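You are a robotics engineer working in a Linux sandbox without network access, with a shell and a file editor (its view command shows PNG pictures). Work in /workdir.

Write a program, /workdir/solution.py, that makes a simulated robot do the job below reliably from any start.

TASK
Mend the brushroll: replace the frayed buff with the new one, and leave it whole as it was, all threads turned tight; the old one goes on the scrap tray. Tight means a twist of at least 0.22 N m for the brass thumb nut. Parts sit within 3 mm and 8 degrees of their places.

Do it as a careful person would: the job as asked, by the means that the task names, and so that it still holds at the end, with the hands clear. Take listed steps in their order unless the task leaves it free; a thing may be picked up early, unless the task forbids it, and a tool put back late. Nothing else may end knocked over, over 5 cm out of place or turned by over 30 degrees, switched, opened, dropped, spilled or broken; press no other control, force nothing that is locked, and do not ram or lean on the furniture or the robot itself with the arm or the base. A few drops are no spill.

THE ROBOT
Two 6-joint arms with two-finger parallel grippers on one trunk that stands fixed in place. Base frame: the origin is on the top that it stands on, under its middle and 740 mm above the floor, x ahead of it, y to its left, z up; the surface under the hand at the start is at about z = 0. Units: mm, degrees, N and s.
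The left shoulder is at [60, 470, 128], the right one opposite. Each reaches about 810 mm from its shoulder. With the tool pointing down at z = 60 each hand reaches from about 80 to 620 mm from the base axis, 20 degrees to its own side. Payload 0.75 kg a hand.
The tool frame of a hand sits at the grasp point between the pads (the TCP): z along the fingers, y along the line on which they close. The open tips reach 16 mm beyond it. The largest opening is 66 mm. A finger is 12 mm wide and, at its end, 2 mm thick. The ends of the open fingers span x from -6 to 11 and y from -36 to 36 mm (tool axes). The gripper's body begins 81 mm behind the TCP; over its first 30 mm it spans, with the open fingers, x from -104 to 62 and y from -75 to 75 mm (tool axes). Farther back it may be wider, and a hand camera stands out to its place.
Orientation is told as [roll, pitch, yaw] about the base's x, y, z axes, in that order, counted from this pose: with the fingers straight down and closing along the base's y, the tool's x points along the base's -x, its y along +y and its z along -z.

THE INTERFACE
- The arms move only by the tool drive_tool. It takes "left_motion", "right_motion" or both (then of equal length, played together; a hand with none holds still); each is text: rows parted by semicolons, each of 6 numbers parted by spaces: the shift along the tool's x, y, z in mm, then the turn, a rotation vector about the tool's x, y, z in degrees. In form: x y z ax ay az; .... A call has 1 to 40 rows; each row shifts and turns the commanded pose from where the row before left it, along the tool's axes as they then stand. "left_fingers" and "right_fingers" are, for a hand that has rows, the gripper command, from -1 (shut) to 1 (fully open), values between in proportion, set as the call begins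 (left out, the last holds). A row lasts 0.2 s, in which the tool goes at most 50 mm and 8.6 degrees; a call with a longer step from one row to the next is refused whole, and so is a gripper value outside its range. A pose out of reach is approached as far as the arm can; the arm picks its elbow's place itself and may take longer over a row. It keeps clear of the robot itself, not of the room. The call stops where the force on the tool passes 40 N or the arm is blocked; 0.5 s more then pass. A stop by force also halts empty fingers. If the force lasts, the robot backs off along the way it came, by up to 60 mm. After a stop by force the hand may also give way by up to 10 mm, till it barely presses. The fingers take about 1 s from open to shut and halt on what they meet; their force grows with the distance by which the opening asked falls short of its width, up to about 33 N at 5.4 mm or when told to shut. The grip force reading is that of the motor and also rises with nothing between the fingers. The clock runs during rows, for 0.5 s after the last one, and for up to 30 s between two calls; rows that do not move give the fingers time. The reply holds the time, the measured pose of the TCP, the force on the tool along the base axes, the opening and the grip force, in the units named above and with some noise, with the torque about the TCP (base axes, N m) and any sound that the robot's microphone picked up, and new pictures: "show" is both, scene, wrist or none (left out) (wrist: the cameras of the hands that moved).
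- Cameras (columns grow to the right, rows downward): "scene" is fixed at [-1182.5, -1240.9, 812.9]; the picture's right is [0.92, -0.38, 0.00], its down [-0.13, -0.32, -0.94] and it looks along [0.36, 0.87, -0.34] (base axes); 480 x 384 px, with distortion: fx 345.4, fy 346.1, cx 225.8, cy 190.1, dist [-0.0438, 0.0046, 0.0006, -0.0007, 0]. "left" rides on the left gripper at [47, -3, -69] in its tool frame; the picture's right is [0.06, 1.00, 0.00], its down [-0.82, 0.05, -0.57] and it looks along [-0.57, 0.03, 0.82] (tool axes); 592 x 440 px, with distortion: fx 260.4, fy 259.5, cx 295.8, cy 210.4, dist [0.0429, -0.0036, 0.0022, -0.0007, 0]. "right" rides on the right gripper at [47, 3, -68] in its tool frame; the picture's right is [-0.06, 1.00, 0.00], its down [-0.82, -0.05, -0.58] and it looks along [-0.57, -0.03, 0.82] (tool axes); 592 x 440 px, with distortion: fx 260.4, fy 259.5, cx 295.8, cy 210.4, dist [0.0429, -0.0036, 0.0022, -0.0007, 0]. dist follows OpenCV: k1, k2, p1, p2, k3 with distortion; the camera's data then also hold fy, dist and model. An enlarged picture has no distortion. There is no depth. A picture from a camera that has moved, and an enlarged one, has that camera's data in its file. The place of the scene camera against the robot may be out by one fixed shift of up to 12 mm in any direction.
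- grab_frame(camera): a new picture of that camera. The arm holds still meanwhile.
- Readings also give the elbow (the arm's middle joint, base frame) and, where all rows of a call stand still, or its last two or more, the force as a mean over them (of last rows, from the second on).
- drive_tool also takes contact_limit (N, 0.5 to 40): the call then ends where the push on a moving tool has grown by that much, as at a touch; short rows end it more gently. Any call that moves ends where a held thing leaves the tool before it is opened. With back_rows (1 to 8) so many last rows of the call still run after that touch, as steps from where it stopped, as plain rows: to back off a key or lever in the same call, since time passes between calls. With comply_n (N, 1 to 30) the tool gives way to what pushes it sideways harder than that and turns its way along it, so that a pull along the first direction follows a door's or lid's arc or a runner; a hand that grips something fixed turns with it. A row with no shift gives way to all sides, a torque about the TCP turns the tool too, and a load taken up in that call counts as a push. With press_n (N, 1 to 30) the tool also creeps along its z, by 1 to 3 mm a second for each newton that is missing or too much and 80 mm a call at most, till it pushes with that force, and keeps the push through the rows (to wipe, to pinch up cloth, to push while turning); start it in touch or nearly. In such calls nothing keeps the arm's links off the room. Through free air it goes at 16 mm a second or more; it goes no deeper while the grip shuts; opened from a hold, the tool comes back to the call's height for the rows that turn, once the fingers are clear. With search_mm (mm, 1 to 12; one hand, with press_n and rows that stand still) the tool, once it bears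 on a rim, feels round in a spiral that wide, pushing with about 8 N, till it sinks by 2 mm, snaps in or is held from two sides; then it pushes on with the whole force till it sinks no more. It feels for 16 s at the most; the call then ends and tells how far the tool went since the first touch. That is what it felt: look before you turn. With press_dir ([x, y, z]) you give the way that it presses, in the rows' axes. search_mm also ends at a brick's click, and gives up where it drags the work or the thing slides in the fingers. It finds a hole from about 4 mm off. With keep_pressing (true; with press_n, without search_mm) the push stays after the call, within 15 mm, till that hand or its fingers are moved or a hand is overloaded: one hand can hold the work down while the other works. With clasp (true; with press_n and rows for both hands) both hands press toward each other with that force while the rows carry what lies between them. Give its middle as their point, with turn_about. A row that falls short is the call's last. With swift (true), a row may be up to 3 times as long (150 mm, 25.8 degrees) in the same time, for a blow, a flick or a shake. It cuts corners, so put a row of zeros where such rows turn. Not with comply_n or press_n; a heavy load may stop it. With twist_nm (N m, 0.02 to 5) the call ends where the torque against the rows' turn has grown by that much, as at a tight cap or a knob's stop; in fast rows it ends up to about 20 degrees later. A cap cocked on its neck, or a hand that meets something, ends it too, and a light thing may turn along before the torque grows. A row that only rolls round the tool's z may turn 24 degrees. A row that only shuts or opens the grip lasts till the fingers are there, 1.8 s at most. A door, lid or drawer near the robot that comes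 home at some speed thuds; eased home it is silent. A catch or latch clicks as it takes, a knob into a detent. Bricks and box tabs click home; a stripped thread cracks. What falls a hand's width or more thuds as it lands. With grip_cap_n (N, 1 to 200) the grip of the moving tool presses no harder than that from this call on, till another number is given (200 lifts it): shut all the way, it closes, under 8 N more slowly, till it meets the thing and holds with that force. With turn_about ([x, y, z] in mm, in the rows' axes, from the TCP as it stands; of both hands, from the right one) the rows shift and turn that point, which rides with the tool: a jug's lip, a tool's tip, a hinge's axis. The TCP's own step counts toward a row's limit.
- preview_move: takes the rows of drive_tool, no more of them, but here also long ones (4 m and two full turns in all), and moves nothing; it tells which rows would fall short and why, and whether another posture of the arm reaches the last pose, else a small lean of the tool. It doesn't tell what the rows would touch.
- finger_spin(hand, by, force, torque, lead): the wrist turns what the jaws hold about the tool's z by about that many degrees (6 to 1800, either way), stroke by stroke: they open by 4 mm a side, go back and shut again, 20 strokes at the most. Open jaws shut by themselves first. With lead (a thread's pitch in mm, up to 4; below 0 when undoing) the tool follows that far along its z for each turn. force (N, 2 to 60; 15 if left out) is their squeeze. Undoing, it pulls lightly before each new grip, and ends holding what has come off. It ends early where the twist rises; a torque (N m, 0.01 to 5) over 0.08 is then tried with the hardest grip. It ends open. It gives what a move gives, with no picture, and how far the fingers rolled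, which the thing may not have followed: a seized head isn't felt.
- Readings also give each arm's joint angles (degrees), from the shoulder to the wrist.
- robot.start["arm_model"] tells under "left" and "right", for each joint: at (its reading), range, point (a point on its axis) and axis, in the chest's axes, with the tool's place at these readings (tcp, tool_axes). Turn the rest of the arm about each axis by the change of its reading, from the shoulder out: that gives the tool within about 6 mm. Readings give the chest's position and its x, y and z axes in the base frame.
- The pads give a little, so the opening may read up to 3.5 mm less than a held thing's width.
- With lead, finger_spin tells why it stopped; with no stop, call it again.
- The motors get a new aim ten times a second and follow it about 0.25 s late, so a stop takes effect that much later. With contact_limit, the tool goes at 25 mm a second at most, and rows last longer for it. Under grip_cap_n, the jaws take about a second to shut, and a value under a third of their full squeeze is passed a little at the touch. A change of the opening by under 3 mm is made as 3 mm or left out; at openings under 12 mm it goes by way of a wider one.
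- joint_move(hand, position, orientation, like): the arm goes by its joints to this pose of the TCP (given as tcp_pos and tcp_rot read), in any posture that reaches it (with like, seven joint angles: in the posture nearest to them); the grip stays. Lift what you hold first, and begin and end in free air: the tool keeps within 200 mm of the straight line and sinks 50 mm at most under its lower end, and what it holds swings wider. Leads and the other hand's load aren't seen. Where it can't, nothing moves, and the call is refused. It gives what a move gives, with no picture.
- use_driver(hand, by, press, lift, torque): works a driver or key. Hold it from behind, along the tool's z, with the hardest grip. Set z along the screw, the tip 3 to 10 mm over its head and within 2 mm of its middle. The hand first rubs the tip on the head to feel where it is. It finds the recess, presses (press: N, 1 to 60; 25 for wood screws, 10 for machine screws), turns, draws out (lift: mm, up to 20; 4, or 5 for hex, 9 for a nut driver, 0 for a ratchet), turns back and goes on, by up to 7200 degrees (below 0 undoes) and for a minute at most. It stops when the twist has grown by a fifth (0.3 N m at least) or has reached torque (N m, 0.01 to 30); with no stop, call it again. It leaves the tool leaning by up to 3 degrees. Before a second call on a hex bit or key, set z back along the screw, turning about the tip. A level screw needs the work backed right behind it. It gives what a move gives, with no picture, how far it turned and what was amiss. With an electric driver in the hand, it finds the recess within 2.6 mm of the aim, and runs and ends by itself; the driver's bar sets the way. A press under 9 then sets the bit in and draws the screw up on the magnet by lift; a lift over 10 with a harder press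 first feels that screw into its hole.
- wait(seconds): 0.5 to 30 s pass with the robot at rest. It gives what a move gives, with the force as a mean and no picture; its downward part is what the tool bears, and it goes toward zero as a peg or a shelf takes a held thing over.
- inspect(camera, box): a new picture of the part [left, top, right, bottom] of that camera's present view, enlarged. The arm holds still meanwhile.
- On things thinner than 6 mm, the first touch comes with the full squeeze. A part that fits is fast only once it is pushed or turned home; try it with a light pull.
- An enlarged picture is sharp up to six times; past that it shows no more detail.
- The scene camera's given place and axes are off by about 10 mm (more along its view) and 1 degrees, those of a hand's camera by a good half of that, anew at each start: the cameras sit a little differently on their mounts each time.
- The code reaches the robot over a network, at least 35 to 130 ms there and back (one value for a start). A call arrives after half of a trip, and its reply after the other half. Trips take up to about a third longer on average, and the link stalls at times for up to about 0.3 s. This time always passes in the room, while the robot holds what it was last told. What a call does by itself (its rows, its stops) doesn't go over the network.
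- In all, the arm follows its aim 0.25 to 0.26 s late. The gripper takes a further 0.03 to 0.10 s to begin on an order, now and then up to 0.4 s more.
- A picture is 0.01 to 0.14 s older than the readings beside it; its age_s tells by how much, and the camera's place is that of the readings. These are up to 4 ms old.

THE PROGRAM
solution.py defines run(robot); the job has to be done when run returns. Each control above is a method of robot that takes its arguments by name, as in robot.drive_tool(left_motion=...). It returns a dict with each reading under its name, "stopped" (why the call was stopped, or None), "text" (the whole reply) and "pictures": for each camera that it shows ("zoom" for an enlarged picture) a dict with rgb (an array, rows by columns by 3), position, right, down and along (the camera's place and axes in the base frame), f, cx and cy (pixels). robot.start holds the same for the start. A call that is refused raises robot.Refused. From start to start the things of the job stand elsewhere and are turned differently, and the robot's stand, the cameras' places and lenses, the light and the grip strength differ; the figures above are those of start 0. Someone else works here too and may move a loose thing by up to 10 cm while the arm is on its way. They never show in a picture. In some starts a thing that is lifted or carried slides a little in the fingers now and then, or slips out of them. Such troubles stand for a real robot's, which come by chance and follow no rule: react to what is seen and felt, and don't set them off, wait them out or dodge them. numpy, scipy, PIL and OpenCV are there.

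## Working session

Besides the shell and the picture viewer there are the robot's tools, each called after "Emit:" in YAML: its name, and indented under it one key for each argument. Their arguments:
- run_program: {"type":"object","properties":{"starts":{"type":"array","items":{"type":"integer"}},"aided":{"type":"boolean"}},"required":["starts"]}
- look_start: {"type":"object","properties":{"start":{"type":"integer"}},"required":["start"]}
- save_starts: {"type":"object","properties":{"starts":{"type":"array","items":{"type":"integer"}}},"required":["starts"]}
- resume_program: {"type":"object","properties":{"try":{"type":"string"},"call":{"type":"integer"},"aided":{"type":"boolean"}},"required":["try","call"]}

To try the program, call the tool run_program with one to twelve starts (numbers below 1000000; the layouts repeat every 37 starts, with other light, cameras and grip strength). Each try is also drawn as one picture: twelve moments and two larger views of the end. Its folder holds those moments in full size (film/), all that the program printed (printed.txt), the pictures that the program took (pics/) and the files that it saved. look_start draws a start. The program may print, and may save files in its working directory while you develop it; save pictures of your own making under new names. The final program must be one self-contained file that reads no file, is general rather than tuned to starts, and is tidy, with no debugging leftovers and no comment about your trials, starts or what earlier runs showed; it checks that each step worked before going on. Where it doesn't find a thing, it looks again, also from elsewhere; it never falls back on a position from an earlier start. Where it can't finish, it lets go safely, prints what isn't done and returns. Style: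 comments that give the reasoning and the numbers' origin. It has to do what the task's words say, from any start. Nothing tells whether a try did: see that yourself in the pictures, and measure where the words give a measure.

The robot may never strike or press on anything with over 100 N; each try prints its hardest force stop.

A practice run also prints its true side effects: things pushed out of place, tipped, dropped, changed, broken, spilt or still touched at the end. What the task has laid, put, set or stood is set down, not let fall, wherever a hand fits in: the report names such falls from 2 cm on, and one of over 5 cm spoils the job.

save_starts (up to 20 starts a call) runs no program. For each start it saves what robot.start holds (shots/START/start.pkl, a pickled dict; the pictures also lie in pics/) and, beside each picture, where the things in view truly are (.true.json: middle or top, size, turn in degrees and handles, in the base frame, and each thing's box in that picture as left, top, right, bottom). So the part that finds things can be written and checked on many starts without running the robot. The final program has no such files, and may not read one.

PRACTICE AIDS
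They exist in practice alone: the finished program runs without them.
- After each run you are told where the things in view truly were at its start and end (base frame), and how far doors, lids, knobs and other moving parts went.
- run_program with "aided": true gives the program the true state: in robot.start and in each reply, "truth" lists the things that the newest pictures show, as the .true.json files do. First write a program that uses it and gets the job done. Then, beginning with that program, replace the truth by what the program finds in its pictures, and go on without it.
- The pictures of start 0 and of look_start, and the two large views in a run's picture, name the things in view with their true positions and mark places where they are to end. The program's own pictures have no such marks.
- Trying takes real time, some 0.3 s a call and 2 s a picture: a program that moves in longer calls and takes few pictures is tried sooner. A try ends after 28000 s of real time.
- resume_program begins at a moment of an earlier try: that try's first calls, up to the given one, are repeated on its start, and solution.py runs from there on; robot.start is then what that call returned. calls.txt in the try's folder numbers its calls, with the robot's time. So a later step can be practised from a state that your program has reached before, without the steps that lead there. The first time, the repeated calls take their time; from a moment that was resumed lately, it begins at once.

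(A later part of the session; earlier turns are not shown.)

Emit:
run_program:
  starts: [12,14,29,0,2,9,23,24,27,35]
  aided: true

```text
start 12: the program ran to its end; ended at 2056 s after 1065 calls; force stops 450, the hardest at 73 N; side effects: none; picture: runs/038_start12/film.png
truly, at the start (base frame, mm): brushroll stand middle [220.0, 49.0, 65.0], turned -108.0 degrees; black bristle ring middle [220.0, 49.0, 40.0], turned -108.0 degrees; black bristle ring middle [220.0, 49.0, 58.0], turned -108.0 degrees; buff middle [152.0, 276.0, 27.0], turned 176.0 degrees; tan bristle ring middle [220.0, 49.0, 94.0], turned -108.0 degrees; clamping flange middle [220.0, 49.0, 109.0], turned -108.0 degrees; brass thumb nut middle [220.0, 49.0, 124.0], turned -108.0 degrees; frayed buff middle [220.0, 49.0, 76.0], turned -108.0 degrees; scrap tray middle [222.0, -227.0, 12.0], turned 130.0 degrees; brushroll leaflet middle [516.0, 67.0, 133.0], turned -84.0 degrees; moose cut-out middle [215.0, 335.0, 41.0], turned -89.0 degrees; fir cut-out middle [299.0, 389.0, 59.0], turned -89.0 degrees; forest cut-out middle [384.0, 360.0, 58.0], turned -89.0 degrees; gift box leaflet middle [561.0, -384.0, 133.0], turned 91.0 degrees; green gift box right front ear middle [692.0, -153.0, 2.0], turned to -0.0 degrees (shut 90.0, open 0.0)
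truly, at the end (base frame, mm): brushroll stand middle [220.0, 49.0, 65.0], turned -108.0 degrees; black bristle ring middle [220.0, 49.0, 40.0], turned -108.0 degrees; black bristle ring middle [220.0, 49.0, 58.0], turned -108.0 degrees; buff middle [152.0, 276.0, 27.0], turned 176.0 degrees; tan bristle ring middle [220.0, 49.0, 94.0], turned -108.0 degrees; clamping flange middle [220.0, 49.0, 109.0], turned -108.0 degrees; brass thumb nut middle [220.0, 49.0, 124.0], turned -108.0 degrees; frayed buff middle [220.0, 49.0, 76.0], turned -108.0 degrees; scrap tray middle [222.0, -227.0, 12.0], turned 130.0 degrees; fir cut-out middle [299.0, 389.0, 59.0], turned -89.0 degrees; forest cut-out middle [384.0, 360.0, 58.0], turned -89.0 degrees; slotted scene base middle [267.0, 558.0, 15.0], turned -89.0 degrees; shortbread middle [366.0, -541.0, 10.0], turned -4.0 degrees; gift box leaflet middle [594.0, -396.0, 133.0], turned 94.0 degrees; forest scene leaflet middle [582.0, 565.0, 133.0], turned -89.0 degrees
truly, parts that move: green gift box right front ear turns from 90 (shut) to 0 (open) degrees: -0 at the start, -0 to -0 on the way, -0 at the end
the fingers met something beside the new buff.
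the fingers met something beside the new buff.
the fingers met something beside the new buff.
the fingers met something beside the new buff.
the fingers met something beside the new buff.
the fingers met something beside the new buff.
the fingers met something beside the new buff.
the fingers met something beside the new buff.
the fingers met something beside the new buff.
the fingers met something beside the new buff.
the fingers met something beside the new buff.
the fingers met something beside the new buff.
Stopped: the new buff could not be put ready. Not done: new buff ready.

start 14: the program ran to its end; ended at 895 s after 365 calls; force stops 0; side effects: none; picture: runs/038_start14/film.png
truly, at the start (base frame, mm): brushroll stand middle [199.0, -19.0, 65.0], turned -115.0 degrees; black bristle ring middle [199.0, -19.0, 40.0], turned -115.0 degrees; black bristle ring middle [199.0, -19.0, 58.0], turned -115.0 degrees; buff middle [330.0, 357.0, 43.0], turned 93.0 degrees; tan bristle ring middle [199.0, -19.0, 94.0], turned -115.0 degrees; clamping flange middle [199.0, -19.0, 109.0], turned -115.0 degrees; frayed buff middle [199.0, -19.0, 76.0], turned -115.0 degrees; scrap tray middle [345.0, -274.0, 12.0], turned 43.0 degrees; brushroll leaflet middle [526.0, 30.0, 133.0], turned -88.0 degrees; forest cut-out middle [396.0, 340.0, 58.0], turned -92.0 degrees; moose cut-out middle [232.0, 321.0, 41.0], turned -92.0 degrees; fir cut-out middle [312.0, 371.0, 59.0], turned -92.0 degrees; gift box leaflet middle [547.0, -412.0, 133.0], turned 88.0 degrees
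truly, at the end (base frame, mm): brushroll stand middle [199.0, -19.0, 65.0], turned -115.0 degrees; black bristle ring middle [199.0, -19.0, 40.0], turned -115.0 degrees; black bristle ring middle [199.0, -19.0, 58.0], turned -115.0 degrees; buff middle [173.0, 175.0, 9.0], turned -24.0 degrees; tan bristle ring middle [199.0, -19.0, 94.0], turned -115.0 degrees; clamping flange middle [199.0, -19.0, 109.0], turned -115.0 degrees; brass thumb nut middle [199.0, -19.0, 124.0], turned -115.0 degrees; frayed buff middle [199.0, -19.0, 76.0], turned -115.0 degrees; scrap tray middle [345.0, -274.0, 12.0], turned 43.0 degrees; moose cut-out middle [232.0, 321.0, 41.0], turned -92.0 degrees; forest cut-out middle [396.0, 340.0, 58.0], turned -92.0 degrees; slotted scene base middle [294.0, 542.0, 15.0], turned -92.0 degrees; shortbread middle [345.0, -561.0, 10.0], turned -7.0 degrees; gift box leaflet middle [542.0, -398.0, 133.0], turned 85.0 degrees; forest scene leaflet middle [578.0, 532.0, 133.0], turned -92.0 degrees
the hand felt its load go.
The brushroll has its new buff, the nut is tight, and the frayed buff is on the scrap tray.

start 29: the program ran to its end; ended at 1795 s after 954 calls; force stops 455, the hardest at 74 N; side effects: none; picture: runs/038_start29/film.png
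truly, at the start (base frame, mm): brushroll stand middle [270.0, -20.0, 65.0], turned -157.0 degrees; black bristle ring middle [270.0, -20.0, 40.0], turned -157.0 degrees; black bristle ring middle [270.0, -20.0, 58.0], turned -157.0 degrees; buff middle [343.0, 752.0, 27.0], turned -11.0 degrees; tan bristle ring middle [270.0, -20.0, 94.0], turned -157.0 degrees; clamping flange middle [270.0, -20.0, 109.0], turned -157.0 degrees; brass thumb nut middle [270.0, -20.0, 124.0], turned -157.0 degrees; frayed buff middle [270.0, -20.0, 76.0], turned -157.0 degrees; scrap tray middle [229.0, -213.0, 12.0], turned -107.0 degrees; gift box leaflet middle [530.0, -314.0, 133.0], turned 88.0 degrees; brushroll leaflet middle [527.0, 181.0, 133.0], turned -90.0 degrees; shortbread middle [329.0, -463.0, 10.0], turned -7.0 degrees; green gift box right side middle [667.0, -192.0, 2.0], turned to 0.0 degrees (shut 90.0, open 0.0); green gift box right front ear middle [670.0, -89.0, 2.0], turned to -0.0 degrees (shut 90.0, open 0.0); moose cut-out middle [213.0, 419.0, 41.0], turned -92.0 degrees
truly, at the end (base frame, mm): brushroll stand middle [270.0, -20.0, 65.0], turned -157.0 degrees; black bristle ring middle [270.0, -20.0, 40.0], turned -157.0 degrees; black bristle ring middle [270.0, -20.0, 58.0], turned -157.0 degrees; buff middle [344.0, 752.0, 27.0], turned -11.0 degrees; tan bristle ring middle [270.0, -20.0, 94.0], turned -157.0 degrees; clamping flange middle [270.0, -20.0, 109.0], turned -157.0 degrees; brass thumb nut middle [270.0, -20.0, 124.0], turned -157.0 degrees; frayed buff middle [270.0, -20.0, 76.0], turned -157.0 degrees; scrap tray middle [229.0, -213.0, 12.0], turned -107.0 degrees; moose cut-out middle [213.0, 419.0, 41.0], turned -92.0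 degrees; shortbread middle [329.0, -463.0, 10.0], turned -7.0 degrees; forest cut-out middle [384.0, 436.0, 58.0], turned -92.0 degrees; gift box leaflet middle [530.0, -314.0, 133.0], turned 88.0 degrees; slotted scene base middle [275.0, 639.0, 15.0], turned -92.0 degrees; brushroll leaflet middle [527.0, 181.0, 133.0], turned -90.0 degrees
truly, parts that move: green gift box right side turns from 90 (shut) to 0 (open) degrees: 0 at the start, 0 to 0 on the way, 0 at the end; green gift box right front ear turns from 90 (shut) to 0 (open) degrees: -0 at the start, -0 to -0 on the way, -0 at the end
the fingers met something beside the new buff.
the fingers met something beside the new buff.
the fingers met something beside the new buff.
the fingers met something beside the new buff.
the fingers met something beside the new buff.
the fingers met something beside the new buff.
the fingers met something beside the new buff.
the fingers met something beside the new buff.
the fingers met something beside the new buff.
the fingers met something beside the new buff.
the fingers met something beside the new buff.
the fingers met something beside the new buff.
Stopped: the new buff could not be put ready. Not done: new buff ready.

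start 0: the program ran to its end; ended at 380 s after 131 calls; force stops 0; side effects: none; picture: runs/038_start0/film.png
truly, at the start (base frame, mm): brushroll stand middle [241.0, 79.0, 65.0], turned -69.0 degrees; black bristle ring middle [241.0, 79.0, 40.0], turned -69.0 degrees; black bristle ring middle [241.0, 79.0, 58.0], turned -69.0 degrees; buff middle [254.0, 142.0, 11.0], turned -38.0 degrees; tan bristle ring middle [241.0, 79.0, 94.0], turned -69.0 degrees; clamping flange middle [241.0, 79.0, 109.0], turned -69.0 degrees; brass thumb nut middle [241.0, 79.0, 124.0], turned -69.0 degrees; frayed buff middle [241.0, 79.0, 76.0], turned -69.0 degrees; scrap tray middle [300.0, -162.0, 12.0], turned -137.0 degrees; forest cut-out middle [382.0, 408.0, 58.0], turned -93.0 degrees; brushroll leaflet middle [511.0, 105.0, 133.0], turned -97.0 degrees; fir cut-out middle [299.0, 442.0, 59.0], turned -93.0 degrees; moose cut-out middle [211.0, 394.0, 41.0], turned -93.0 degrees; flameless candle middle [406.0, 577.0, 23.0], turned -93.0 degrees; gift box leaflet middle [513.0, -345.0, 133.0], turned 87.0 degrees; forest scene leaflet middle [561.0, 599.0, 133.0], turned -93.0 degrees
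truly, at the end (base frame, mm): brushroll stand middle [239.0, 99.0, 65.0], turned -66.0 degrees; black bristle ring middle [239.0, 99.0, 40.0], turned -66.0 degrees; black bristle ring middle [240.0, 99.0, 58.0], turned -66.0 degrees; buff middle [263.0, 207.0, 9.0], turned -10.0 degrees; tan bristle ring middle [239.0, 98.0, 94.0], turned -66.0 degrees; clamping flange middle [239.0, 98.0, 109.0], turned -66.0 degrees; brass thumb nut middle [239.0, 99.0, 124.0], turned -76.0 degrees; frayed buff middle [239.0, 98.0, 76.0], turned -66.0 degrees; scrap tray middle [300.0, -162.0, 12.0], turned -137.0 degrees; moose cut-out middle [211.0, 394.0, 41.0], turned -93.0 degrees; fir cut-out middle [299.0, 442.0, 59.0], turned -93.0 degrees; forest cut-out middle [382.0, 408.0, 58.0], turned -93.0 degrees; shortbread middle [309.0, -489.0, 10.0], turned -8.0 degrees; slotted scene base middle [278.0, 614.0, 15.0], turned -93.0 degrees; gift box leaflet middle [513.0, -345.0, 133.0], turned 87.0 degrees; brushroll leaflet middle [511.0, 105.0, 133.0], turned -97.0 degrees
The brushroll has its new buff, the nut is tight, and the frayed buff is on the scrap tray.

start 2: the program ran to its end; ended at 481 s after 159 calls; force stops 0; side effects: none; picture: runs/038_start2/film.png
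truly, at the start (base frame, mm): brushroll stand middle [341.0, 73.0, 66.0], turned -39.0 degrees; black bristle ring middle [341.0, 73.0, 41.0], turned -39.0 degrees; black bristle ring middle [341.0, 73.0, 59.0], turned -39.0 degrees; buff middle [285.0, 77.0, 11.0], turned -62.0 degrees; tan bristle ring middle [342.0, 73.0, 95.0], turned -39.0 degrees; clamping flange middle [342.0, 73.0, 110.0], turned -39.0 degrees; brass thumb nut middle [342.0, 73.0, 125.0], turned -39.0 degrees; frayed buff middle [342.0, 73.0, 77.0], turned -39.0 degrees; scrap tray middle [320.0, -180.0, 12.0], turned 179.0 degrees; moose cut-out middle [222.0, 358.0, 41.0], turned -89.0 degrees; brushroll leaflet middle [570.0, 125.0, 133.0], turned -89.0 degrees; fir cut-out middle [306.0, 412.0, 59.0], turned -89.0 degrees; forest cut-out middle [391.0, 384.0, 58.0], turned -89.0 degrees
truly, at the end (base frame, mm): brushroll stand middle [375.0, 31.0, 65.0], turned -5.0 degrees; black bristle ring middle [375.0, 31.0, 40.0], turned -5.0 degrees; black bristle ring middle [375.0, 31.0, 58.0], turned -5.0 degrees; buff middle [225.0, 79.0, 9.0], turned -70.0 degrees; tan bristle ring middle [375.0, 30.0, 94.0], turned -5.0 degrees; clamping flange middle [375.0, 30.0, 109.0], turned -5.0 degrees; brass thumb nut middle [375.0, 31.0, 124.0], turned -1.0 degrees; frayed buff middle [375.0, 30.0, 76.0], turned -5.0 degrees; scrap tray middle [320.0, -180.0, 12.0], turned 179.0 degrees; moose cut-out middle [222.0, 358.0, 41.0], turned -89.0 degrees; fir cut-out middle [306.0, 412.0, 59.0], turned -89.0 degrees; forest cut-out middle [391.0, 384.0, 58.0], turned -89.0 degrees; shortbread middle [385.0, -516.0, 10.0], turned -4.0 degrees; slotted scene base middle [272.0, 581.0, 15.0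], turned -89.0 degrees; flameless candle middle [402.0, 554.0, 23.0], turned -89.0 degrees; gift box leaflet middle [578.0, -357.0, 133.0], turned 91.0 degrees
The brushroll has its new buff, the nut is tight, and the frayed buff is on the scrap tray.

start 9: the program ran to its end; ended at 1906 s after 711 calls; force stops 2, the hardest at 40 N; side effects: none; picture: runs/038_start9/film.png
truly, at the start (base frame, mm): brushroll stand middle [215.0, 5.0, 66.0], turned -66.0 degrees; black bristle ring middle [215.0, 5.0, 41.0], turned -66.0 degrees; black bristle ring middle [215.0, 5.0, 59.0], turned -66.0 degrees; buff middle [221.0, 84.0, 11.0], turned -86.0 degrees; tan bristle ring middle [215.0, 4.0, 95.0], turned -66.0 degrees; clamping flange middle [215.0, 4.0, 110.0], turned -66.0 degrees; brass thumb nut middle [215.0, 4.0, 126.0], turned -66.0 degrees; frayed buff middle [215.0, 5.0, 77.0], turned -66.0 degrees; scrap tray middle [314.0, -220.0, 12.0], turned -49.0 degrees; brushroll leaflet middle [508.0, 136.0, 133.0], turned -90.0 degrees; gift box leaflet middle [577.0, -316.0, 133.0], turned 91.0 degrees; shortbread middle [382.0, -473.0, 10.0], turned -4.0 degrees; moose cut-out middle [231.0, 404.0, 41.0], turned -89.0 degrees; forest cut-out middle [401.0, 428.0, 58.0], turned -89.0 degrees; fir cut-out middle [316.0, 457.0, 59.0], turned -89.0 degrees
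truly, at the end (base frame, mm): brushroll stand middle [215.0, 12.0, 65.0], turned -61.0 degrees; black bristle ring middle [215.0, 12.0, 40.0], turned -61.0 degrees; black bristle ring middle [215.0, 12.0, 58.0], turned -61.0 degrees; buff middle [360.0, 893.0, 25.0], turned -58.0 degrees; tan bristle ring middle [215.0, 12.0, 94.0], turned -61.0 degrees; clamping flange middle [215.0, 12.0, 109.0], turned -61.0 degrees; brass thumb nut middle [215.0, 12.0, 124.0], turned -62.0 degrees; frayed buff middle [215.0, 12.0, 76.0], turned -61.0 degrees; scrap tray middle [314.0, -220.0, 12.0], turned -49.0 degrees; moose cut-out middle [231.0, 404.0, 41.0], turned -89.0 degrees; fir cut-out middle [316.0, 457.0, 59.0], turned -89.0 degrees; forest cut-out middle [401.0, 428.0, 58.0], turned -89.0 degrees; shortbread middle [382.0, -473.0, 10.0], turned -4.0 degrees; slotted scene base middle [284.0, 627.0, 15.0], turned -89.0 degrees; flameless candle middle [415.0, 598.0, 23.0], turned -89.0 degrees; gift box leaflet middle [577.0, -316.0, 133.0], turned 91.0 degrees
truly, parts that move: green gift box right front ear turns from 90 (shut) to 0 (open) degrees: -0 at the start, -0 to -0 on the way, -0 at the end
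The brushroll has its new buff, the nut is tight, and the frayed buff is on the scrap tray.

start 23: the program ran to its end; ended at 338 s after 129 calls; force stops 0; side effects: none; picture: runs/038_start23/film.png
truly, at the start (base frame, mm): brushroll stand middle [244.0, 73.0, 67.0], turned -74.0 degrees; black bristle ring middle [244.0, 74.0, 42.0], turned -74.0 degrees; black bristle ring middle [244.0, 74.0, 60.0], turned -74.0 degrees; buff middle [238.0, 149.0, 11.0], turned -84.0 degrees; tan bristle ring middle [245.0, 73.0, 96.0], turned -74.0 degrees; clamping flange middle [245.0, 72.0, 111.0], turned -74.0 degrees; brass thumb nut middle [245.0, 72.0, 126.0], turned -74.0 degrees; frayed buff middle [245.0, 73.0, 78.0], turned -74.0 degrees; scrap tray middle [242.0, -175.0, 12.0], turned -18.0 degrees; forest cut-out middle [364.0, 395.0, 58.0], turned -93.0 degrees; fir cut-out middle [281.0, 429.0, 59.0], turned -93.0 degrees; brushroll leaflet middle [532.0, 124.0, 133.0], turned -87.0 degrees; moose cut-out middle [193.0, 381.0, 41.0], turned -93.0 degrees; gift box leaflet middle [496.0, -358.0, 133.0], turned 87.0 degrees; flameless candle middle [388.0, 564.0, 23.0], turned -93.0 degrees; forest scene leaflet middle [543.0, 586.0, 133.0], turned -93.0 degrees
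truly, at the end (base frame, mm): brushroll stand middle [250.0, 66.0, 65.0], turned -75.0 degrees; black bristle ring middle [250.0, 66.0, 40.0], turned -75.0 degrees; black bristle ring middle [250.0, 66.0, 58.0], turned -75.0 degrees; buff middle [242.0, 195.0, 9.0], turned -81.0 degrees; tan bristle ring middle [250.0, 66.0, 94.0], turned -75.0 degrees; clamping flange middle [251.0, 66.0, 109.0], turned -75.0 degrees; brass thumb nut middle [250.0, 66.0, 124.0], turned -75.0 degrees; frayed buff middle [250.0, 66.0, 76.0], turned -75.0 degrees; scrap tray middle [242.0, -175.0, 12.0], turned -18.0 degrees; fir cut-out middle [281.0, 429.0, 59.0], turned -93.0 degrees; moose cut-out middle [193.0, 381.0, 41.0], turned -93.0 degrees; forest cut-out middle [364.0, 395.0, 58.0], turned -93.0 degrees; shortbread middle [292.0, -503.0, 10.0], turned -8.0 degrees; gift box leaflet middle [496.0, -358.0, 133.0], turned 87.0 degrees; slotted scene base middle [259.0, 600.0, 15.0], turned -93.0 degrees; flameless candle middle [388.0, 564.0, 23.0], turned -93.0 degrees
The brushroll has its new buff, the nut is tight, and the frayed buff is on the scrap tray.

start 24: the program ran to its end; ended at 403 s after 154 calls; force stops 1, the hardest at 40 N; side effects: none; picture: runs/038_start24/film.png
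truly, at the start (base frame, mm): brushroll stand middle [268.0, 149.0, 65.0], turned -114.0 degrees; black bristle ring middle [268.0, 149.0, 40.0], turned -114.0 degrees; black bristle ring middle [268.0, 149.0, 58.0], turned -114.0 degrees; buff middle [267.0, 219.0, 11.0], turned -91.0 degrees; tan bristle ring middle [268.0, 149.0, 94.0], turned -114.0 degrees; clamping flange middle [268.0, 149.0, 109.0], turned -114.0 degrees; brass thumb nut middle [268.0, 149.0, 124.0], turned -114.0 degrees; frayed buff middle [268.0, 149.0, 76.0], turned -114.0 degrees; scrap tray middle [357.0, -235.0, 12.0], turned 55.0 degrees; forest cut-out middle [360.0, 453.0, 58.0], turned -86.0 degrees; fir cut-out middle [273.0, 477.0, 59.0], turned -86.0 degrees; moose cut-out middle [192.0, 418.0, 41.0], turned -86.0 degrees; brushroll leaflet middle [533.0, 169.0, 133.0], turned -90.0 degrees; flameless candle middle [362.0, 624.0, 23.0], turned -86.0 degrees; forest scene leaflet middle [513.0, 665.0, 133.0], turned -86.0 degrees; slotted scene base middle [230.0, 644.0, 15.0], turned -86.0 degrees
truly, at the end (base frame, mm): brushroll stand middle [259.0, 154.0, 65.0], turned -104.0 degrees; black bristle ring middle [259.0, 154.0, 40.0], turned -104.0 degrees; buff middle [246.0, 263.0, 9.0], turned -80.0 degrees; tan bristle ring middle [259.0, 154.0, 94.0], turned -104.0 degrees; scrap tray middle [357.0, -235.0, 12.0], turned 55.0 degrees; moose cut-out middle [192.0, 418.0, 41.0], turned -86.0 degrees; fir cut-out middle [273.0, 477.0, 59.0], turned -86.0 degrees; forest cut-out middle [360.0, 453.0, 58.0], turned -86.0 degrees; shortbread middle [399.0, -446.0, 10.0], turned -1.0 degrees; slotted scene base middle [230.0, 644.0, 15.0], turned -86.0 degrees; brushroll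 leaflet middle [533.0, 169.0, 133.0], turned -90.0 degrees; gift box leaflet middle [584.0, -277.0, 133.0], turned 94.0 degrees; forest scene leaflet middle [513.0, 665.0, 133.0], turned -86.0 degrees
The brushroll has its new buff, the nut is tight, and the frayed buff is on the scrap tray.

start 27: the program ran to its end; ended at 430 s after 163 calls; force stops 0; side effects: none; picture: runs/038_start27/film.png
truly, at the start (base frame, mm): brushroll stand middle [316.0, 57.0, 65.0], turned -35.0 degrees; black bristle ring middle [316.0, 57.0, 40.0], turned -35.0 degrees; black bristle ring middle [316.0, 57.0, 58.0], turned -35.0 degrees; buff middle [357.0, 116.0, 11.0], turned -57.0 degrees; tan bristle ring middle [316.0, 57.0, 94.0], turned -35.0 degrees; clamping flange middle [316.0, 57.0, 109.0], turned -35.0 degrees; brass thumb nut middle [316.0, 57.0, 124.0], turned -35.0 degrees; frayed buff middle [316.0, 57.0, 76.0], turned -35.0 degrees; scrap tray middle [274.0, -142.0, 12.0], turned 134.0 degrees; moose cut-out middle [247.0, 353.0, 41.0], turned -94.0 degrees; brushroll leaflet middle [576.0, 101.0, 133.0], turned -87.0 degrees; gift box leaflet middle [540.0, -389.0, 133.0], turned 86.0 degrees; fir cut-out middle [335.0, 400.0, 59.0], turned -94.0 degrees; forest cut-out middle [418.0, 365.0, 58.0], turned -94.0 degrees; green gift box right front ear middle [688.0, -168.0, 2.0], turned to -0.0 degrees (shut 90.0, open 0.0)
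truly, at the end (base frame, mm): brushroll stand middle [308.0, 62.0, 65.0], turned -29.0 degrees; black bristle ring middle [308.0, 62.0, 40.0], turned -29.0 degrees; black bristle ring middle [308.0, 62.0, 58.0], turned -29.0 degrees; buff middle [373.0, 172.0, 9.0], turned -39.0 degrees; tan bristle ring middle [308.0, 62.0, 94.0], turned -29.0 degrees; clamping flange middle [308.0, 62.0, 109.0], turned -29.0 degrees; brass thumb nut middle [308.0, 62.0, 124.0], turned -29.0 degrees; frayed buff middle [308.0, 62.0, 76.0], turned -29.0 degrees; scrap tray middle [274.0, -142.0, 12.0], turned 134.0 degrees; moose cut-out middle [247.0, 353.0, 41.0], turned -94.0 degrees; fir cut-out middle [335.0, 400.0, 59.0], turned -94.0 degrees; forest cut-out middle [418.0, 365.0, 58.0], turned -94.0 degrees; shortbread middle [335.0, -531.0, 10.0], turned -8.0 degrees; slotted scene base middle [315.0, 572.0, 15.0], turned -94.0 degrees; flameless candle middle [443.0, 534.0, 23.0], turned -94.0 degrees; gift box leaflet middle [540.0, -389.0, 133.0], turned 86.0 degrees
truly, parts that move: green gift box right front ear turns from 90 (shut) to 0 (open) degrees: -0 at the start, -0 to -0 on the way, -0 at the end
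The brushroll has its new buff, the nut is tight, and the frayed buff is on the scrap tray.

start 35: the program ran to its end; ended at 287 s after 107 calls; force stops 0; side effects: none; picture: runs/038_start35/film.png
truly, at the start (base frame, mm): brushroll stand middle [188.0, -56.0, 74.0], turned -82.0 degrees; buff middle [228.0, 22.0, 10.0], turned -30.0 degrees; scrap tray middle [392.0, -379.0, 12.0], turned 121.0 degrees; fir cut-out middle [305.0, 343.0, 59.0], turned -86.0 degrees; slotted scene base middle [262.0, 511.0, 15.0], turned -86.0 degrees; flameless candle middle [394.0, 490.0, 23.0], turned -86.0 degrees; forest cut-out middle [392.0, 319.0, 58.0], turned -86.0 degrees; forest scene leaflet middle [545.0, 531.0, 133.0], turned -86.0 degrees; gift box leaflet middle [614.0, -412.0, 133.0], turned 94.0 degrees; shortbread middle [429.0, -580.0, 10.0], turned -1.0 degrees
truly, at the end (base frame, mm): brushroll stand middle [190.0, -36.0, 65.0], turned -77.0 degrees; black bristle ring middle [190.0, -36.0, 40.0], turned -77.0 degrees; black bristle ring middle [190.0, -36.0, 58.0], turned -77.0 degrees; buff middle [253.0, 67.0, 9.0], turned -29.0 degrees; tan bristle ring middle [190.0, -36.0, 94.0], turned -77.0 degrees; clamping flange middle [190.0, -36.0, 109.0], turned -77.0 degrees; brass thumb nut middle [190.0, -36.0, 124.0], turned -77.0 degrees; frayed buff middle [190.0, -36.0, 76.0], turned -77.0 degrees; scrap tray middle [392.0, -379.0, 12.0], turned 121.0 degrees; fir cut-out middle [305.0, 343.0, 59.0], turned -86.0 degrees; forest cut-out middle [392.0, 319.0, 58.0], turned -86.0 degrees; slotted scene base middle [262.0, 511.0, 15.0], turned -86.0 degrees; flameless candle middle [394.0, 490.0, 23.0], turned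 -86.0 degrees; shortbread middle [429.0, -580.0, 10.0], turned -1.0 degrees; forest scene leaflet middle [545.0, 531.0, 133.0], turned -86.0 degrees; gift box leaflet middle [614.0, -412.0, 133.0], turned 94.0 degrees
The brushroll has its new buff, the nut is tight, and the frayed buff is on the scrap tray.
```

```bash
cd /workdir; grep -v TRUE runs/038_start12/log.txt | grep -m1 -B12 -A16 "turn up" | cut -c1-260; echo; grep -v TRUE runs/038_start29/log.txt | grep -m1 -B3 -A14 "turn up" | cut -c1-260
```

```text
  SEE sight v140 new buff [243.6 507.6 14.0] n [ 0.02 -0.    1.  ] share 0.18 score 0.19 y0 side -2.0
  SEE sight v141 new buff [242.5 503.7 23.8] n [0.12 0.   0.99] share 0.21 score 0.19 y0 side 2.0
  SEE aslant v142 new buff [204.3 508.3 26.8] n [-0.97 -0.08  0.25] share 0.30 score 0.00 y0 side 0.0
  SEE sight v148 new buff [412.9 526.9 10.2] n [0.01 0.   1.  ] share 0.34 score 0.36 y0 side 29.8
  SEE sight v149 new buff [414.9 527.4 10.1] n [-0.  0.  1.] share 0.34 score 0.35 y0 side 12.3
  SEE aslant v150 new buff [407.4 523.4 24.4] n [-0.2  -0.1   0.98] share 0.25 score 0.00 y0 side 0.0
  SEE sight v156 new buff [198.2 -230.1 29.1] n [-0.01 -0.    1.  ] share 0.06 score 0.17 y0 side 4.8
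  SEE sight v157 new buff [245.3 -237.6 21.3] n [-0.03 -0.    1.  ] share 0.06 score 0.17 y0 side 38.0
  SEE aslant v158 new buff [258.7 -198.1 42.9] n [0.67 0.65 0.36] share 0.25 score 0.00 y0 side 0.0
  SEE sight v164 new buff [489.3 370.9 32.2] n [-0.02  0.07  1.  ] share 0.15 score 0.17 y0 side 13.3
  SEE sight v165 new buff [491.3 385.7 27.9] n [-0.05  0.07  1.  ] share 0.13 score 0.17 y0 side 12.3
  SEE aslant v166 new buff [486.6 420.9 1.3] n [ 0.92 -0.    0.39] share 0.57 score 0.00 y0 side 0.0
turn up 775.9376970540098 [478.35 420.97   7.72] [ 0.    0.   -0.21] 40 -26.836742618286564
STOPPED c357 t=970 l [486.5 420.2 59.2] [-0.5 -3.0 0.8] F [-2.1 0.3 2.0] Tz -0.06 w 65.9 0.1 lag [0.0 0.0 0.0 0.0 0.0 0.0] stopped in row 5 (left hand): the force on the tool passed its limit at 45 N (the readings are from after the stop); the commanded pose i
STOPPED c359 t=972 l [482.1 420.2 56.4] [0.3 -2.2 0.2] F [-2.9 0.2 0.4] Tz -0.01 w 65.9 0.1 lag [0.0 0.0 0.0 0.0 0.0 0.0] stopped in row 5 (left hand): the force on the tool passed its limit at 44 N (the readings are from after the stop); the commanded pose is
STOPPED c361 t=974 l [482.7 420.3 55.2] [0.2 -2.4 -0.3] F [-4.4 -0.7 2.4] Tz -0.03 w 65.9 0.1 lag [0.0 0.0 0.0 0.0 0.0 0.0] stopped in row 5 (left hand): the force on the tool passed its limit at 44 N (the readings are from after the stop); the commanded pose 
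STOPPED c363 t=977 l [480.8 418.9 55.0] [0.0 -1.8 0.0] F [-4.0 0.1 2.6] Tz 0.06 w 65.9 0.1 lag [0.0 0.0 0.0 0.0 0.0 0.0] stopped in row 4 (left hand): the force on the tool passed its limit at 44 N (the readings are from after the stop); the commanded pose is 
STOPPED c365 t=979 l [479.2 417.3 54.4] [-0.5 -1.5 0.3] F [-1.1 0.1 0.8] Tz -0.04 w 65.9 0.0 lag [0.0 0.0 0.0 0.0 0.0 0.0] stopped in row 3 (left hand): the force on the tool passed its limit at 48 N (the readings are from after the stop); the commanded pose i
STOPPED c367 t=981 l [479.7 417.8 55.4] [-0.2 -1.2 0.3] F [-6.7 1.0 3.0] Tz -0.04 w 65.9 0.0 lag [0.0 0.0 0.0 0.0 0.0 0.0] stopped in row 3 (left hand): the force on the tool passed its limit at 50 N (the readings are from after the stop); the commanded pose i
STOPPED c369 t=983 l [481.9 417.6 55.6] [-0.6 -1.7 0.0] F [-5.5 0.6 3.3] Tz -0.06 w 65.9 0.0 lag [0.0 0.0 0.0 0.0 0.0 0.0] stopped in row 3 (left hand): the force on the tool passed its limit at 48 N (the readings are from after the stop); the commanded pose i
STOPPED c371 t=985 l [482.5 416.3 55.1] [-0.6 -1.9 0.6] F [-2.9 -0.2 1.7] Tz -0.08 w 65.9 0.1 lag [0.0 0.0 0.0 0.0 0.0 0.0] stopped in row 2 (left hand): the force on the tool passed its limit at 55 N (the readings are from after the stop); the commanded pose 
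STOPPED c372 t=986 l [479.3 415.3 57.4] [-0.8 -0.3 1.0] F [-4.8 0.1 2.2] Tz -0.06 w 65.9 0.0 lag [0.0 0.0 0.0 0.0 0.0 0.0] stopped in row 2 (left hand): the force on the tool passed its limit at 40 N (the readings are from after the stop); the commanded pose i
STOPPED c373 t=987 l [483.6 419.1 54.7] [-0.3 -2.3 -0.8] F [-4.8 -0.3 2.7] Tz -0.11 w 65.9 0.1 lag [0.0 0.0 0.0 0.0 0.0 0.0] stopped in row 4 (left hand): the force on the tool passed its limit at 54 N (the readings are from after the stop); the commanded pose
STOPPED c374 t=988 l [481.8 416.4 56.5] [-0.9 -1.4 0.3] F [1.3 -1.0 0.2] Tz 0.03 w 65.9 0.1 lag [0.0 0.0 0.0 0.0 0.0 0.0] stopped in row 2 (left hand): the force on the tool passed its limit at 40 N (the readings are from after the stop); the commanded pose is
STOPPED c375 t=990 l [480.8 419.1 54.1] [-0.1 -1.8 -0.6] F [-4.3 0.2 2.4] Tz 0.03 w 65.9 0.1 lag [0.0 0.0 0.0 0.0 0.0 0.0] stopped in row 3 (left hand): the force on the tool passed its limit at 58 N (the readings are from after the stop); the commanded pose i
STOPPED c376 t=991 l [478.9 416.8 55.8] [-0.5 -0.7 0.2] F [-2.6 0.4 0.3] Tz -0.04 w 65.9 0.1 lag [0.0 0.0 0.0 0.0 0.0 0.0] stopped in row 2 (left hand): the force on the tool passed its limit at 41 N (the readings are from after the stop); the commanded pose i
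STOPPED c377 t=992 l [480.4 418.1 52.7] [-0.4 -2.0 -0.2] F [-7.3 0.1 4.3] Tz -0.05 w 65.9 0.1 lag [0.0 0.0 0.0 0.0 0.0 0.0] stopped in row 3 (left hand): the force on the tool passed its limit at 64 N (the readings are from after the stop); the commanded pose 
  settled 11 [ 2.07 -2.86 15.02] [-0.35 -1.99 -0.25] [-0.77  4.81  1.11 -1.18 -2.05 -2.17  1.77  5.43  3.29  0.86  0.24 -1.28]
STOPPED c378 t=993 l [484.5 418.4 50.5] [-0.3 -3.8 -0.4] F [-3.4 -0.9 2.9] Tz 0.02 w 65.9 0.0 lag [0.0 0.0 0.0 0.0 0.0 0.0] stopped in row 2 (left hand): the force on the tool passed its limit at 50 N (the readings are from after the stop); the commanded pose 

  SEE sight v112 new buff [493.5 555.8 30.7] n [0.01 0.01 1.  ] share 0.20 score 0.19 y1 side -3.0
  SEE sight v113 new buff [486.5 561.9 23.4] n [ 0.05 -0.12  0.99] share 0.21 score 0.18 y1 side -2.1
  SEE aslant v114 new buff [515.1 533.6 48.5] n [ 0.83 -0.02  0.56] share 0.70 score 0.00 y0 side 0.0
turn up 1350.4880403289335 [507.62 533.74  53.52] [ 0.    0.   -1.45] 40 -16.11420807894956
  settled 8 [ 0.25 -1.08  1.7 ] [ 0.01 -0.33 -1.59] [-0.65 -1.44 -1.13 -2.15  0.69  1.02  0.54  2.5   1.63 -1.21  0.31  0.64]
   glide c267 t=700 l [509.2 532.5 84.3] [0.0 -1.0 -1.5] F [-8.0 -0.7 29.8] Tz -0.27 w 66.1 0.0 lag [-0.1 3.0 1.7 -1.8 0.9 0.8]  
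   glide c269 t=702 l [506.8 533.2 94.9] [0.0 -0.7 -1.7] F [-1.7 -0.4 -2.4] Tz -0.03 w 59.9 0.1 lag [-0.0 -1.4 -1.5 -1.4 0.3 0.8]  
   glide c270 t=703 l [508.0 533.3 109.8] [0.2 -1.3 -1.5] F [-0.6 0.5 -2.5] Tz -0.05 w 59.9 0.0 lag [-0.1 -1.1 -1.8 -1.4 0.6 0.6]  
MISHAP the fingers met something beside the new buff
  SEE sight v120 new buff [517.9 557.4 44.1] n [-0.03 -0.03  1.  ] share 0.18 score 0.15 y1 side -2.9
  SEE sight v121 new buff [517.6 554.0 46.1] n [ 0.01 -0.    1.  ] share 0.17 score 0.15 y1 side -3.0
  SEE aslant v122 new buff [513.7 525.3 10.3] n [ 0.87 -0.04  0.49] share 0.89 score 0.00 y0 side 0.0
turn up 1506.1442247470668 [505.86 525.65  15.85] [ 0.    0.   -2.56] 40 -20.693275003171635
STOPPED c291 t=750 l [517.5 523.8 79.9] [-0.2 -4.6 -1.9] F [-0.5 -0.1 0.9] Tz 0.06 w 66.1 0.0 lag [0.0 0.0 0.0 0.0 0.0 0.0] stopped in row 5 (left hand): the force on the tool passed its limit at 40 N (the readings are from after the stop); the commanded pose 
STOPPED c293 t=753 l [514.2 527.5 81.1] [1.3 -3.5 -2.3] F [-1.3 -0.2 1.7] Tz -0.04 w 66.1 0.1 lag [0.0 0.0 0.0 0.0 0.0 0.0] stopped in row 4 (left hand): the force on the tool passed its limit at 42 N (the readings are from after the stop); the commanded pose 
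STOPPED c295 t=755 l [517.3 526.2 79.1] [0.8 -4.3 -2.4] F [-4.1 -0.1 3.8] Tz -0.09 w 66.1 0.2 lag [0.0 0.0 0.0 0.0 0.0 0.0] stopped in row 3 (left hand): the force on the tool passed its limit at 55 N (the readings are from after the stop); the commanded pose 
STOPPED c297 t=757 l [516.0 525.5 78.7] [0.3 -3.8 -2.2] F [-3.1 0.5 3.0] Tz -0.12 w 66.1 0.1 lag [0.0 0.0 0.0 0.0 0.0 0.0] stopped in row 3 (left hand): the force on the tool passed its limit at 50 N (the readings are from after the stop); the commanded pose i
STOPPED c299 t=759 l [516.6 524.2 77.8] [-0.2 -4.1 -2.0] F [-4.5 -0.8 2.4] Tz 0.0 w 66.1 0.1 lag [0.0 0.0 0.0 0.0 0.0 0.0] stopped in row 2 (left hand): the force on the tool passed its limit at 55 N (the readings are from after the stop); the commanded pose i
```

```bash
cd /workdir && grep -v "TRUE \(tan\|clamp\|frayed\|brass\|scrap\)" runs/038_start9/log.txt | head -50 | sed 's/ lag \[[^]]*\]//' | cut -c1-190
```

```text
      TRUE brushroll stand [215.0, 5.0, 66.0] -66.0 1
      TRUE buff [221.0, 84.0, 11.0] -86.0 5
calib 0.16085837141441078 2906 [ 2.15  0.85 -0.3  -6.05  0.05 -0.31  2.66 -3.22 -0.65 -0.36  0.13  0.1 ] [ 0.41  0.56 -1.17 -1.16  2.18  4.31 -2.64 -2.78  4.18  0.11 -0.77  0.3 ]
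stand [212.   8.   0.] tray [ 312. -220.    0.]
at foot [212.  10.   0.] [218.  90.   0.] 80.22468448052632 04:58:51
  settled 2 [-1.46  0.22 -0.38] [ -0.33 -30.11 -94.22] [-0.28 -0.57 -0.39  0.06  0.08  0.21  0.37  0.45  0.32 -0.24  0.03  0.2 ]
   glide c50 t=128 l [216.5 101.7 36.5] [-0.3 -30.1 -94.4] F [-1.1 1.9 1.0] Tz -0.01 w 65.9 0.1  
   glide c51 t=130 l [217.8 100.1 32.4] [-0.0 -29.9 -94.6] F [-1.9 2.5 1.3] Tz -0.03 w 65.9 0.1  
   glide c52 t=130 l [217.6 97.9 27.2] [-0.2 -30.1 -94.2] F [-1.2 1.4 1.1] Tz -0.01 w 65.9 0.1  
   glide c53 t=132 l [218.7 96.0 23.0] [-0.2 -30.1 -94.3] F [-0.7 2.9 1.4] Tz -0.04 w 65.9 0.1  
      TRUE brushroll stand [220.0, -27.0, 78.0] -63.0 13
      TRUE buff [218.0, 65.0, 9.0] -82.0 1
STOPPED c54 t=134 l [216.8 94.9 21.8] [0.1 -30.1 -95.0] F [0.4 -0.7 0.6] Tz -0.02 w 42.1 0.9 stopped in row 1 (left hand): the force on the tool passed its limit at 40 N (the readings are fr
pinched c54 t=134 l [216.8 94.9 21.8] [0.1 -30.1 -95.0] F [0.4 -0.7 0.6] Tz -0.02 w 42.1 0.9 stopped in row 1 (left hand): the force on the tool passed its limit at 40 N (the readings are fr
      TRUE brushroll stand [218.0, -23.0, 74.0] -63.0 9
      TRUE buff [219.0, 64.0, 9.0] -83.0 0
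      TEXT c55 stopped in row 13 (left hand): the held thing left the tool; the commanded pose is now the measured one
STOPPED c55 t=138 l [219.7 105.5 19.2] [0.3 -29.3 -94.8] F [-0.5 0.5 -0.5] Tz -0.05 w 0.0 25.9 stopped in row 13 (left hand): the held thing left the tool; the commanded pose is now the meas
at foot [216. -10.   0.] [216.  68.   0.] 78.0 04:59:46
  settled 0 [-1.24  0.29 -1.  ] [ -0.53 -30.11 -89.5 ] [-0.27 -0.57 -0.39  0.06  0.13  0.7   0.37  0.39  0.1  -1.18  0.03  0.2 ]
   glide c66 t=167 l [215.2 81.4 35.7] [-0.4 -29.8 -89.5] F [-1.4 3.7 1.6] Tz 0.06 w 0.0 26.1  
      TRUE brushroll stand [218.0, -21.0, 73.0] -63.0 7
      TRUE buff [219.0, 65.0, 7.0] -83.0 1
   glide c67 t=168 l [215.3 81.1 33.2] [-0.4 -29.7 -89.8] F [-1.8 9.5 8.9] Tz -0.07 w 0.0 26.2  
      TRUE brushroll stand [218.0, -22.0, 73.0] -64.0 8
      TRUE buff [227.0, 63.0, 8.0] -99.0 0
      TRUE brushroll stand [218.0, -23.0, 74.0] -64.0 9
      TRUE buff [227.0, 63.0, 9.0] -100.0 0
at foot [216. -12.   0.] [224.  64.   0.] 76.4198926981712 05:00:23
  settled 0 [ 0.25 -0.29  0.53] [  0.05 -29.85 -96.27] [-0.26 -0.57 -0.39  0.06 -0.17  0.49  0.37  0.36  0.35 -0.75  0.03  0.2 ]
   glide c82 t=211 l [225.4 76.7 37.8] [0.0 -29.6 -96.0] F [-0.7 2.2 2.0] Tz -0.05 w 65.9 0.0  
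   glide c83 t=212 l [224.7 74.5 32.0] [-0.1 -29.9 -96.2] F [-1.3 1.6 1.6] Tz -0.01 w 65.9 0.1  
   glide c84 t=213 l [224.7 73.4 26.5] [-0.2 -29.9 -96.1] F [-1.9 1.7 1.1] Tz -0.02 w 65.9 0.0  
   glide c85 t=214 l [222.9 71.9 20.1] [-0.2 -29.5 -95.9] F [-1.3 2.3 1.0] Tz -0.01 w 65.9 0.0  
pinched c86 t=216 l [224.2 71.4 20.0] [0.0 -29.8 -96.1] F [0.1 5.1 2.2] Tz -0.12 w 45.9 17.1  
      TRUE brushroll stand [215.0, -13.0, 74.0] -61.0 8
      TRUE buff [222.0, 78.0, 11.0] -100.0 4
      TRUE brushroll stand [217.0, 3.0, 74.0] -62.0 8
      TRUE buff [223.0, 99.0, 12.0] -100.0 8
      TRUE brushroll stand [217.0, 4.0, 73.0] -63.0 8
      TRUE buff [226.0, 104.0, 12.0] -100.0 8
pulled c89 t=240 l [223.7 112.6 24.0] [-0.6 -29.8 -96.7] F [0.1 -6.6 -5.3] Tz 0.01 w 44.6 18.2  
      TRUE brushroll stand [217.0, 4.0, 73.0] -64.0 8
      TRUE buff [226.0, 104.0, 12.0] -99.0 7
   glide c91 t=242 l [223.6 112.8 23.6] [0.0 -30.3 -96.4] F [-0.6 -1.0 4.5] Tz -0.13 w 44.6 18.7  
   glide c92 t=243 l [223.5 112.9 23.5] [0.3 -30.5 -96.1] F [0.1 -4.0 2.4] Tz 0.01 w 44.6 18.6  
      TRUE brushroll stand [217.0, 4.0, 73.0] -63.0 8
at foot [214.  16.   0.] [222. 108.   0.] 92.34717104492157 05:02:18
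  settled 1 [-0.47 -0.55 -0.53] [ -0.17 -30.16 -94.76] [-0.1  -0.35 -0.86 -0.51 -0.    0.11  0.45  0.52  0.1  -0.38  0.27  0.45]
   glide c109 t=288 l [222.5 119.6 37.4] [-0.0 -30.2 -95.0] F [-0.6 1.0 1.7] Tz -0.02 w 65.6 0.0  
```

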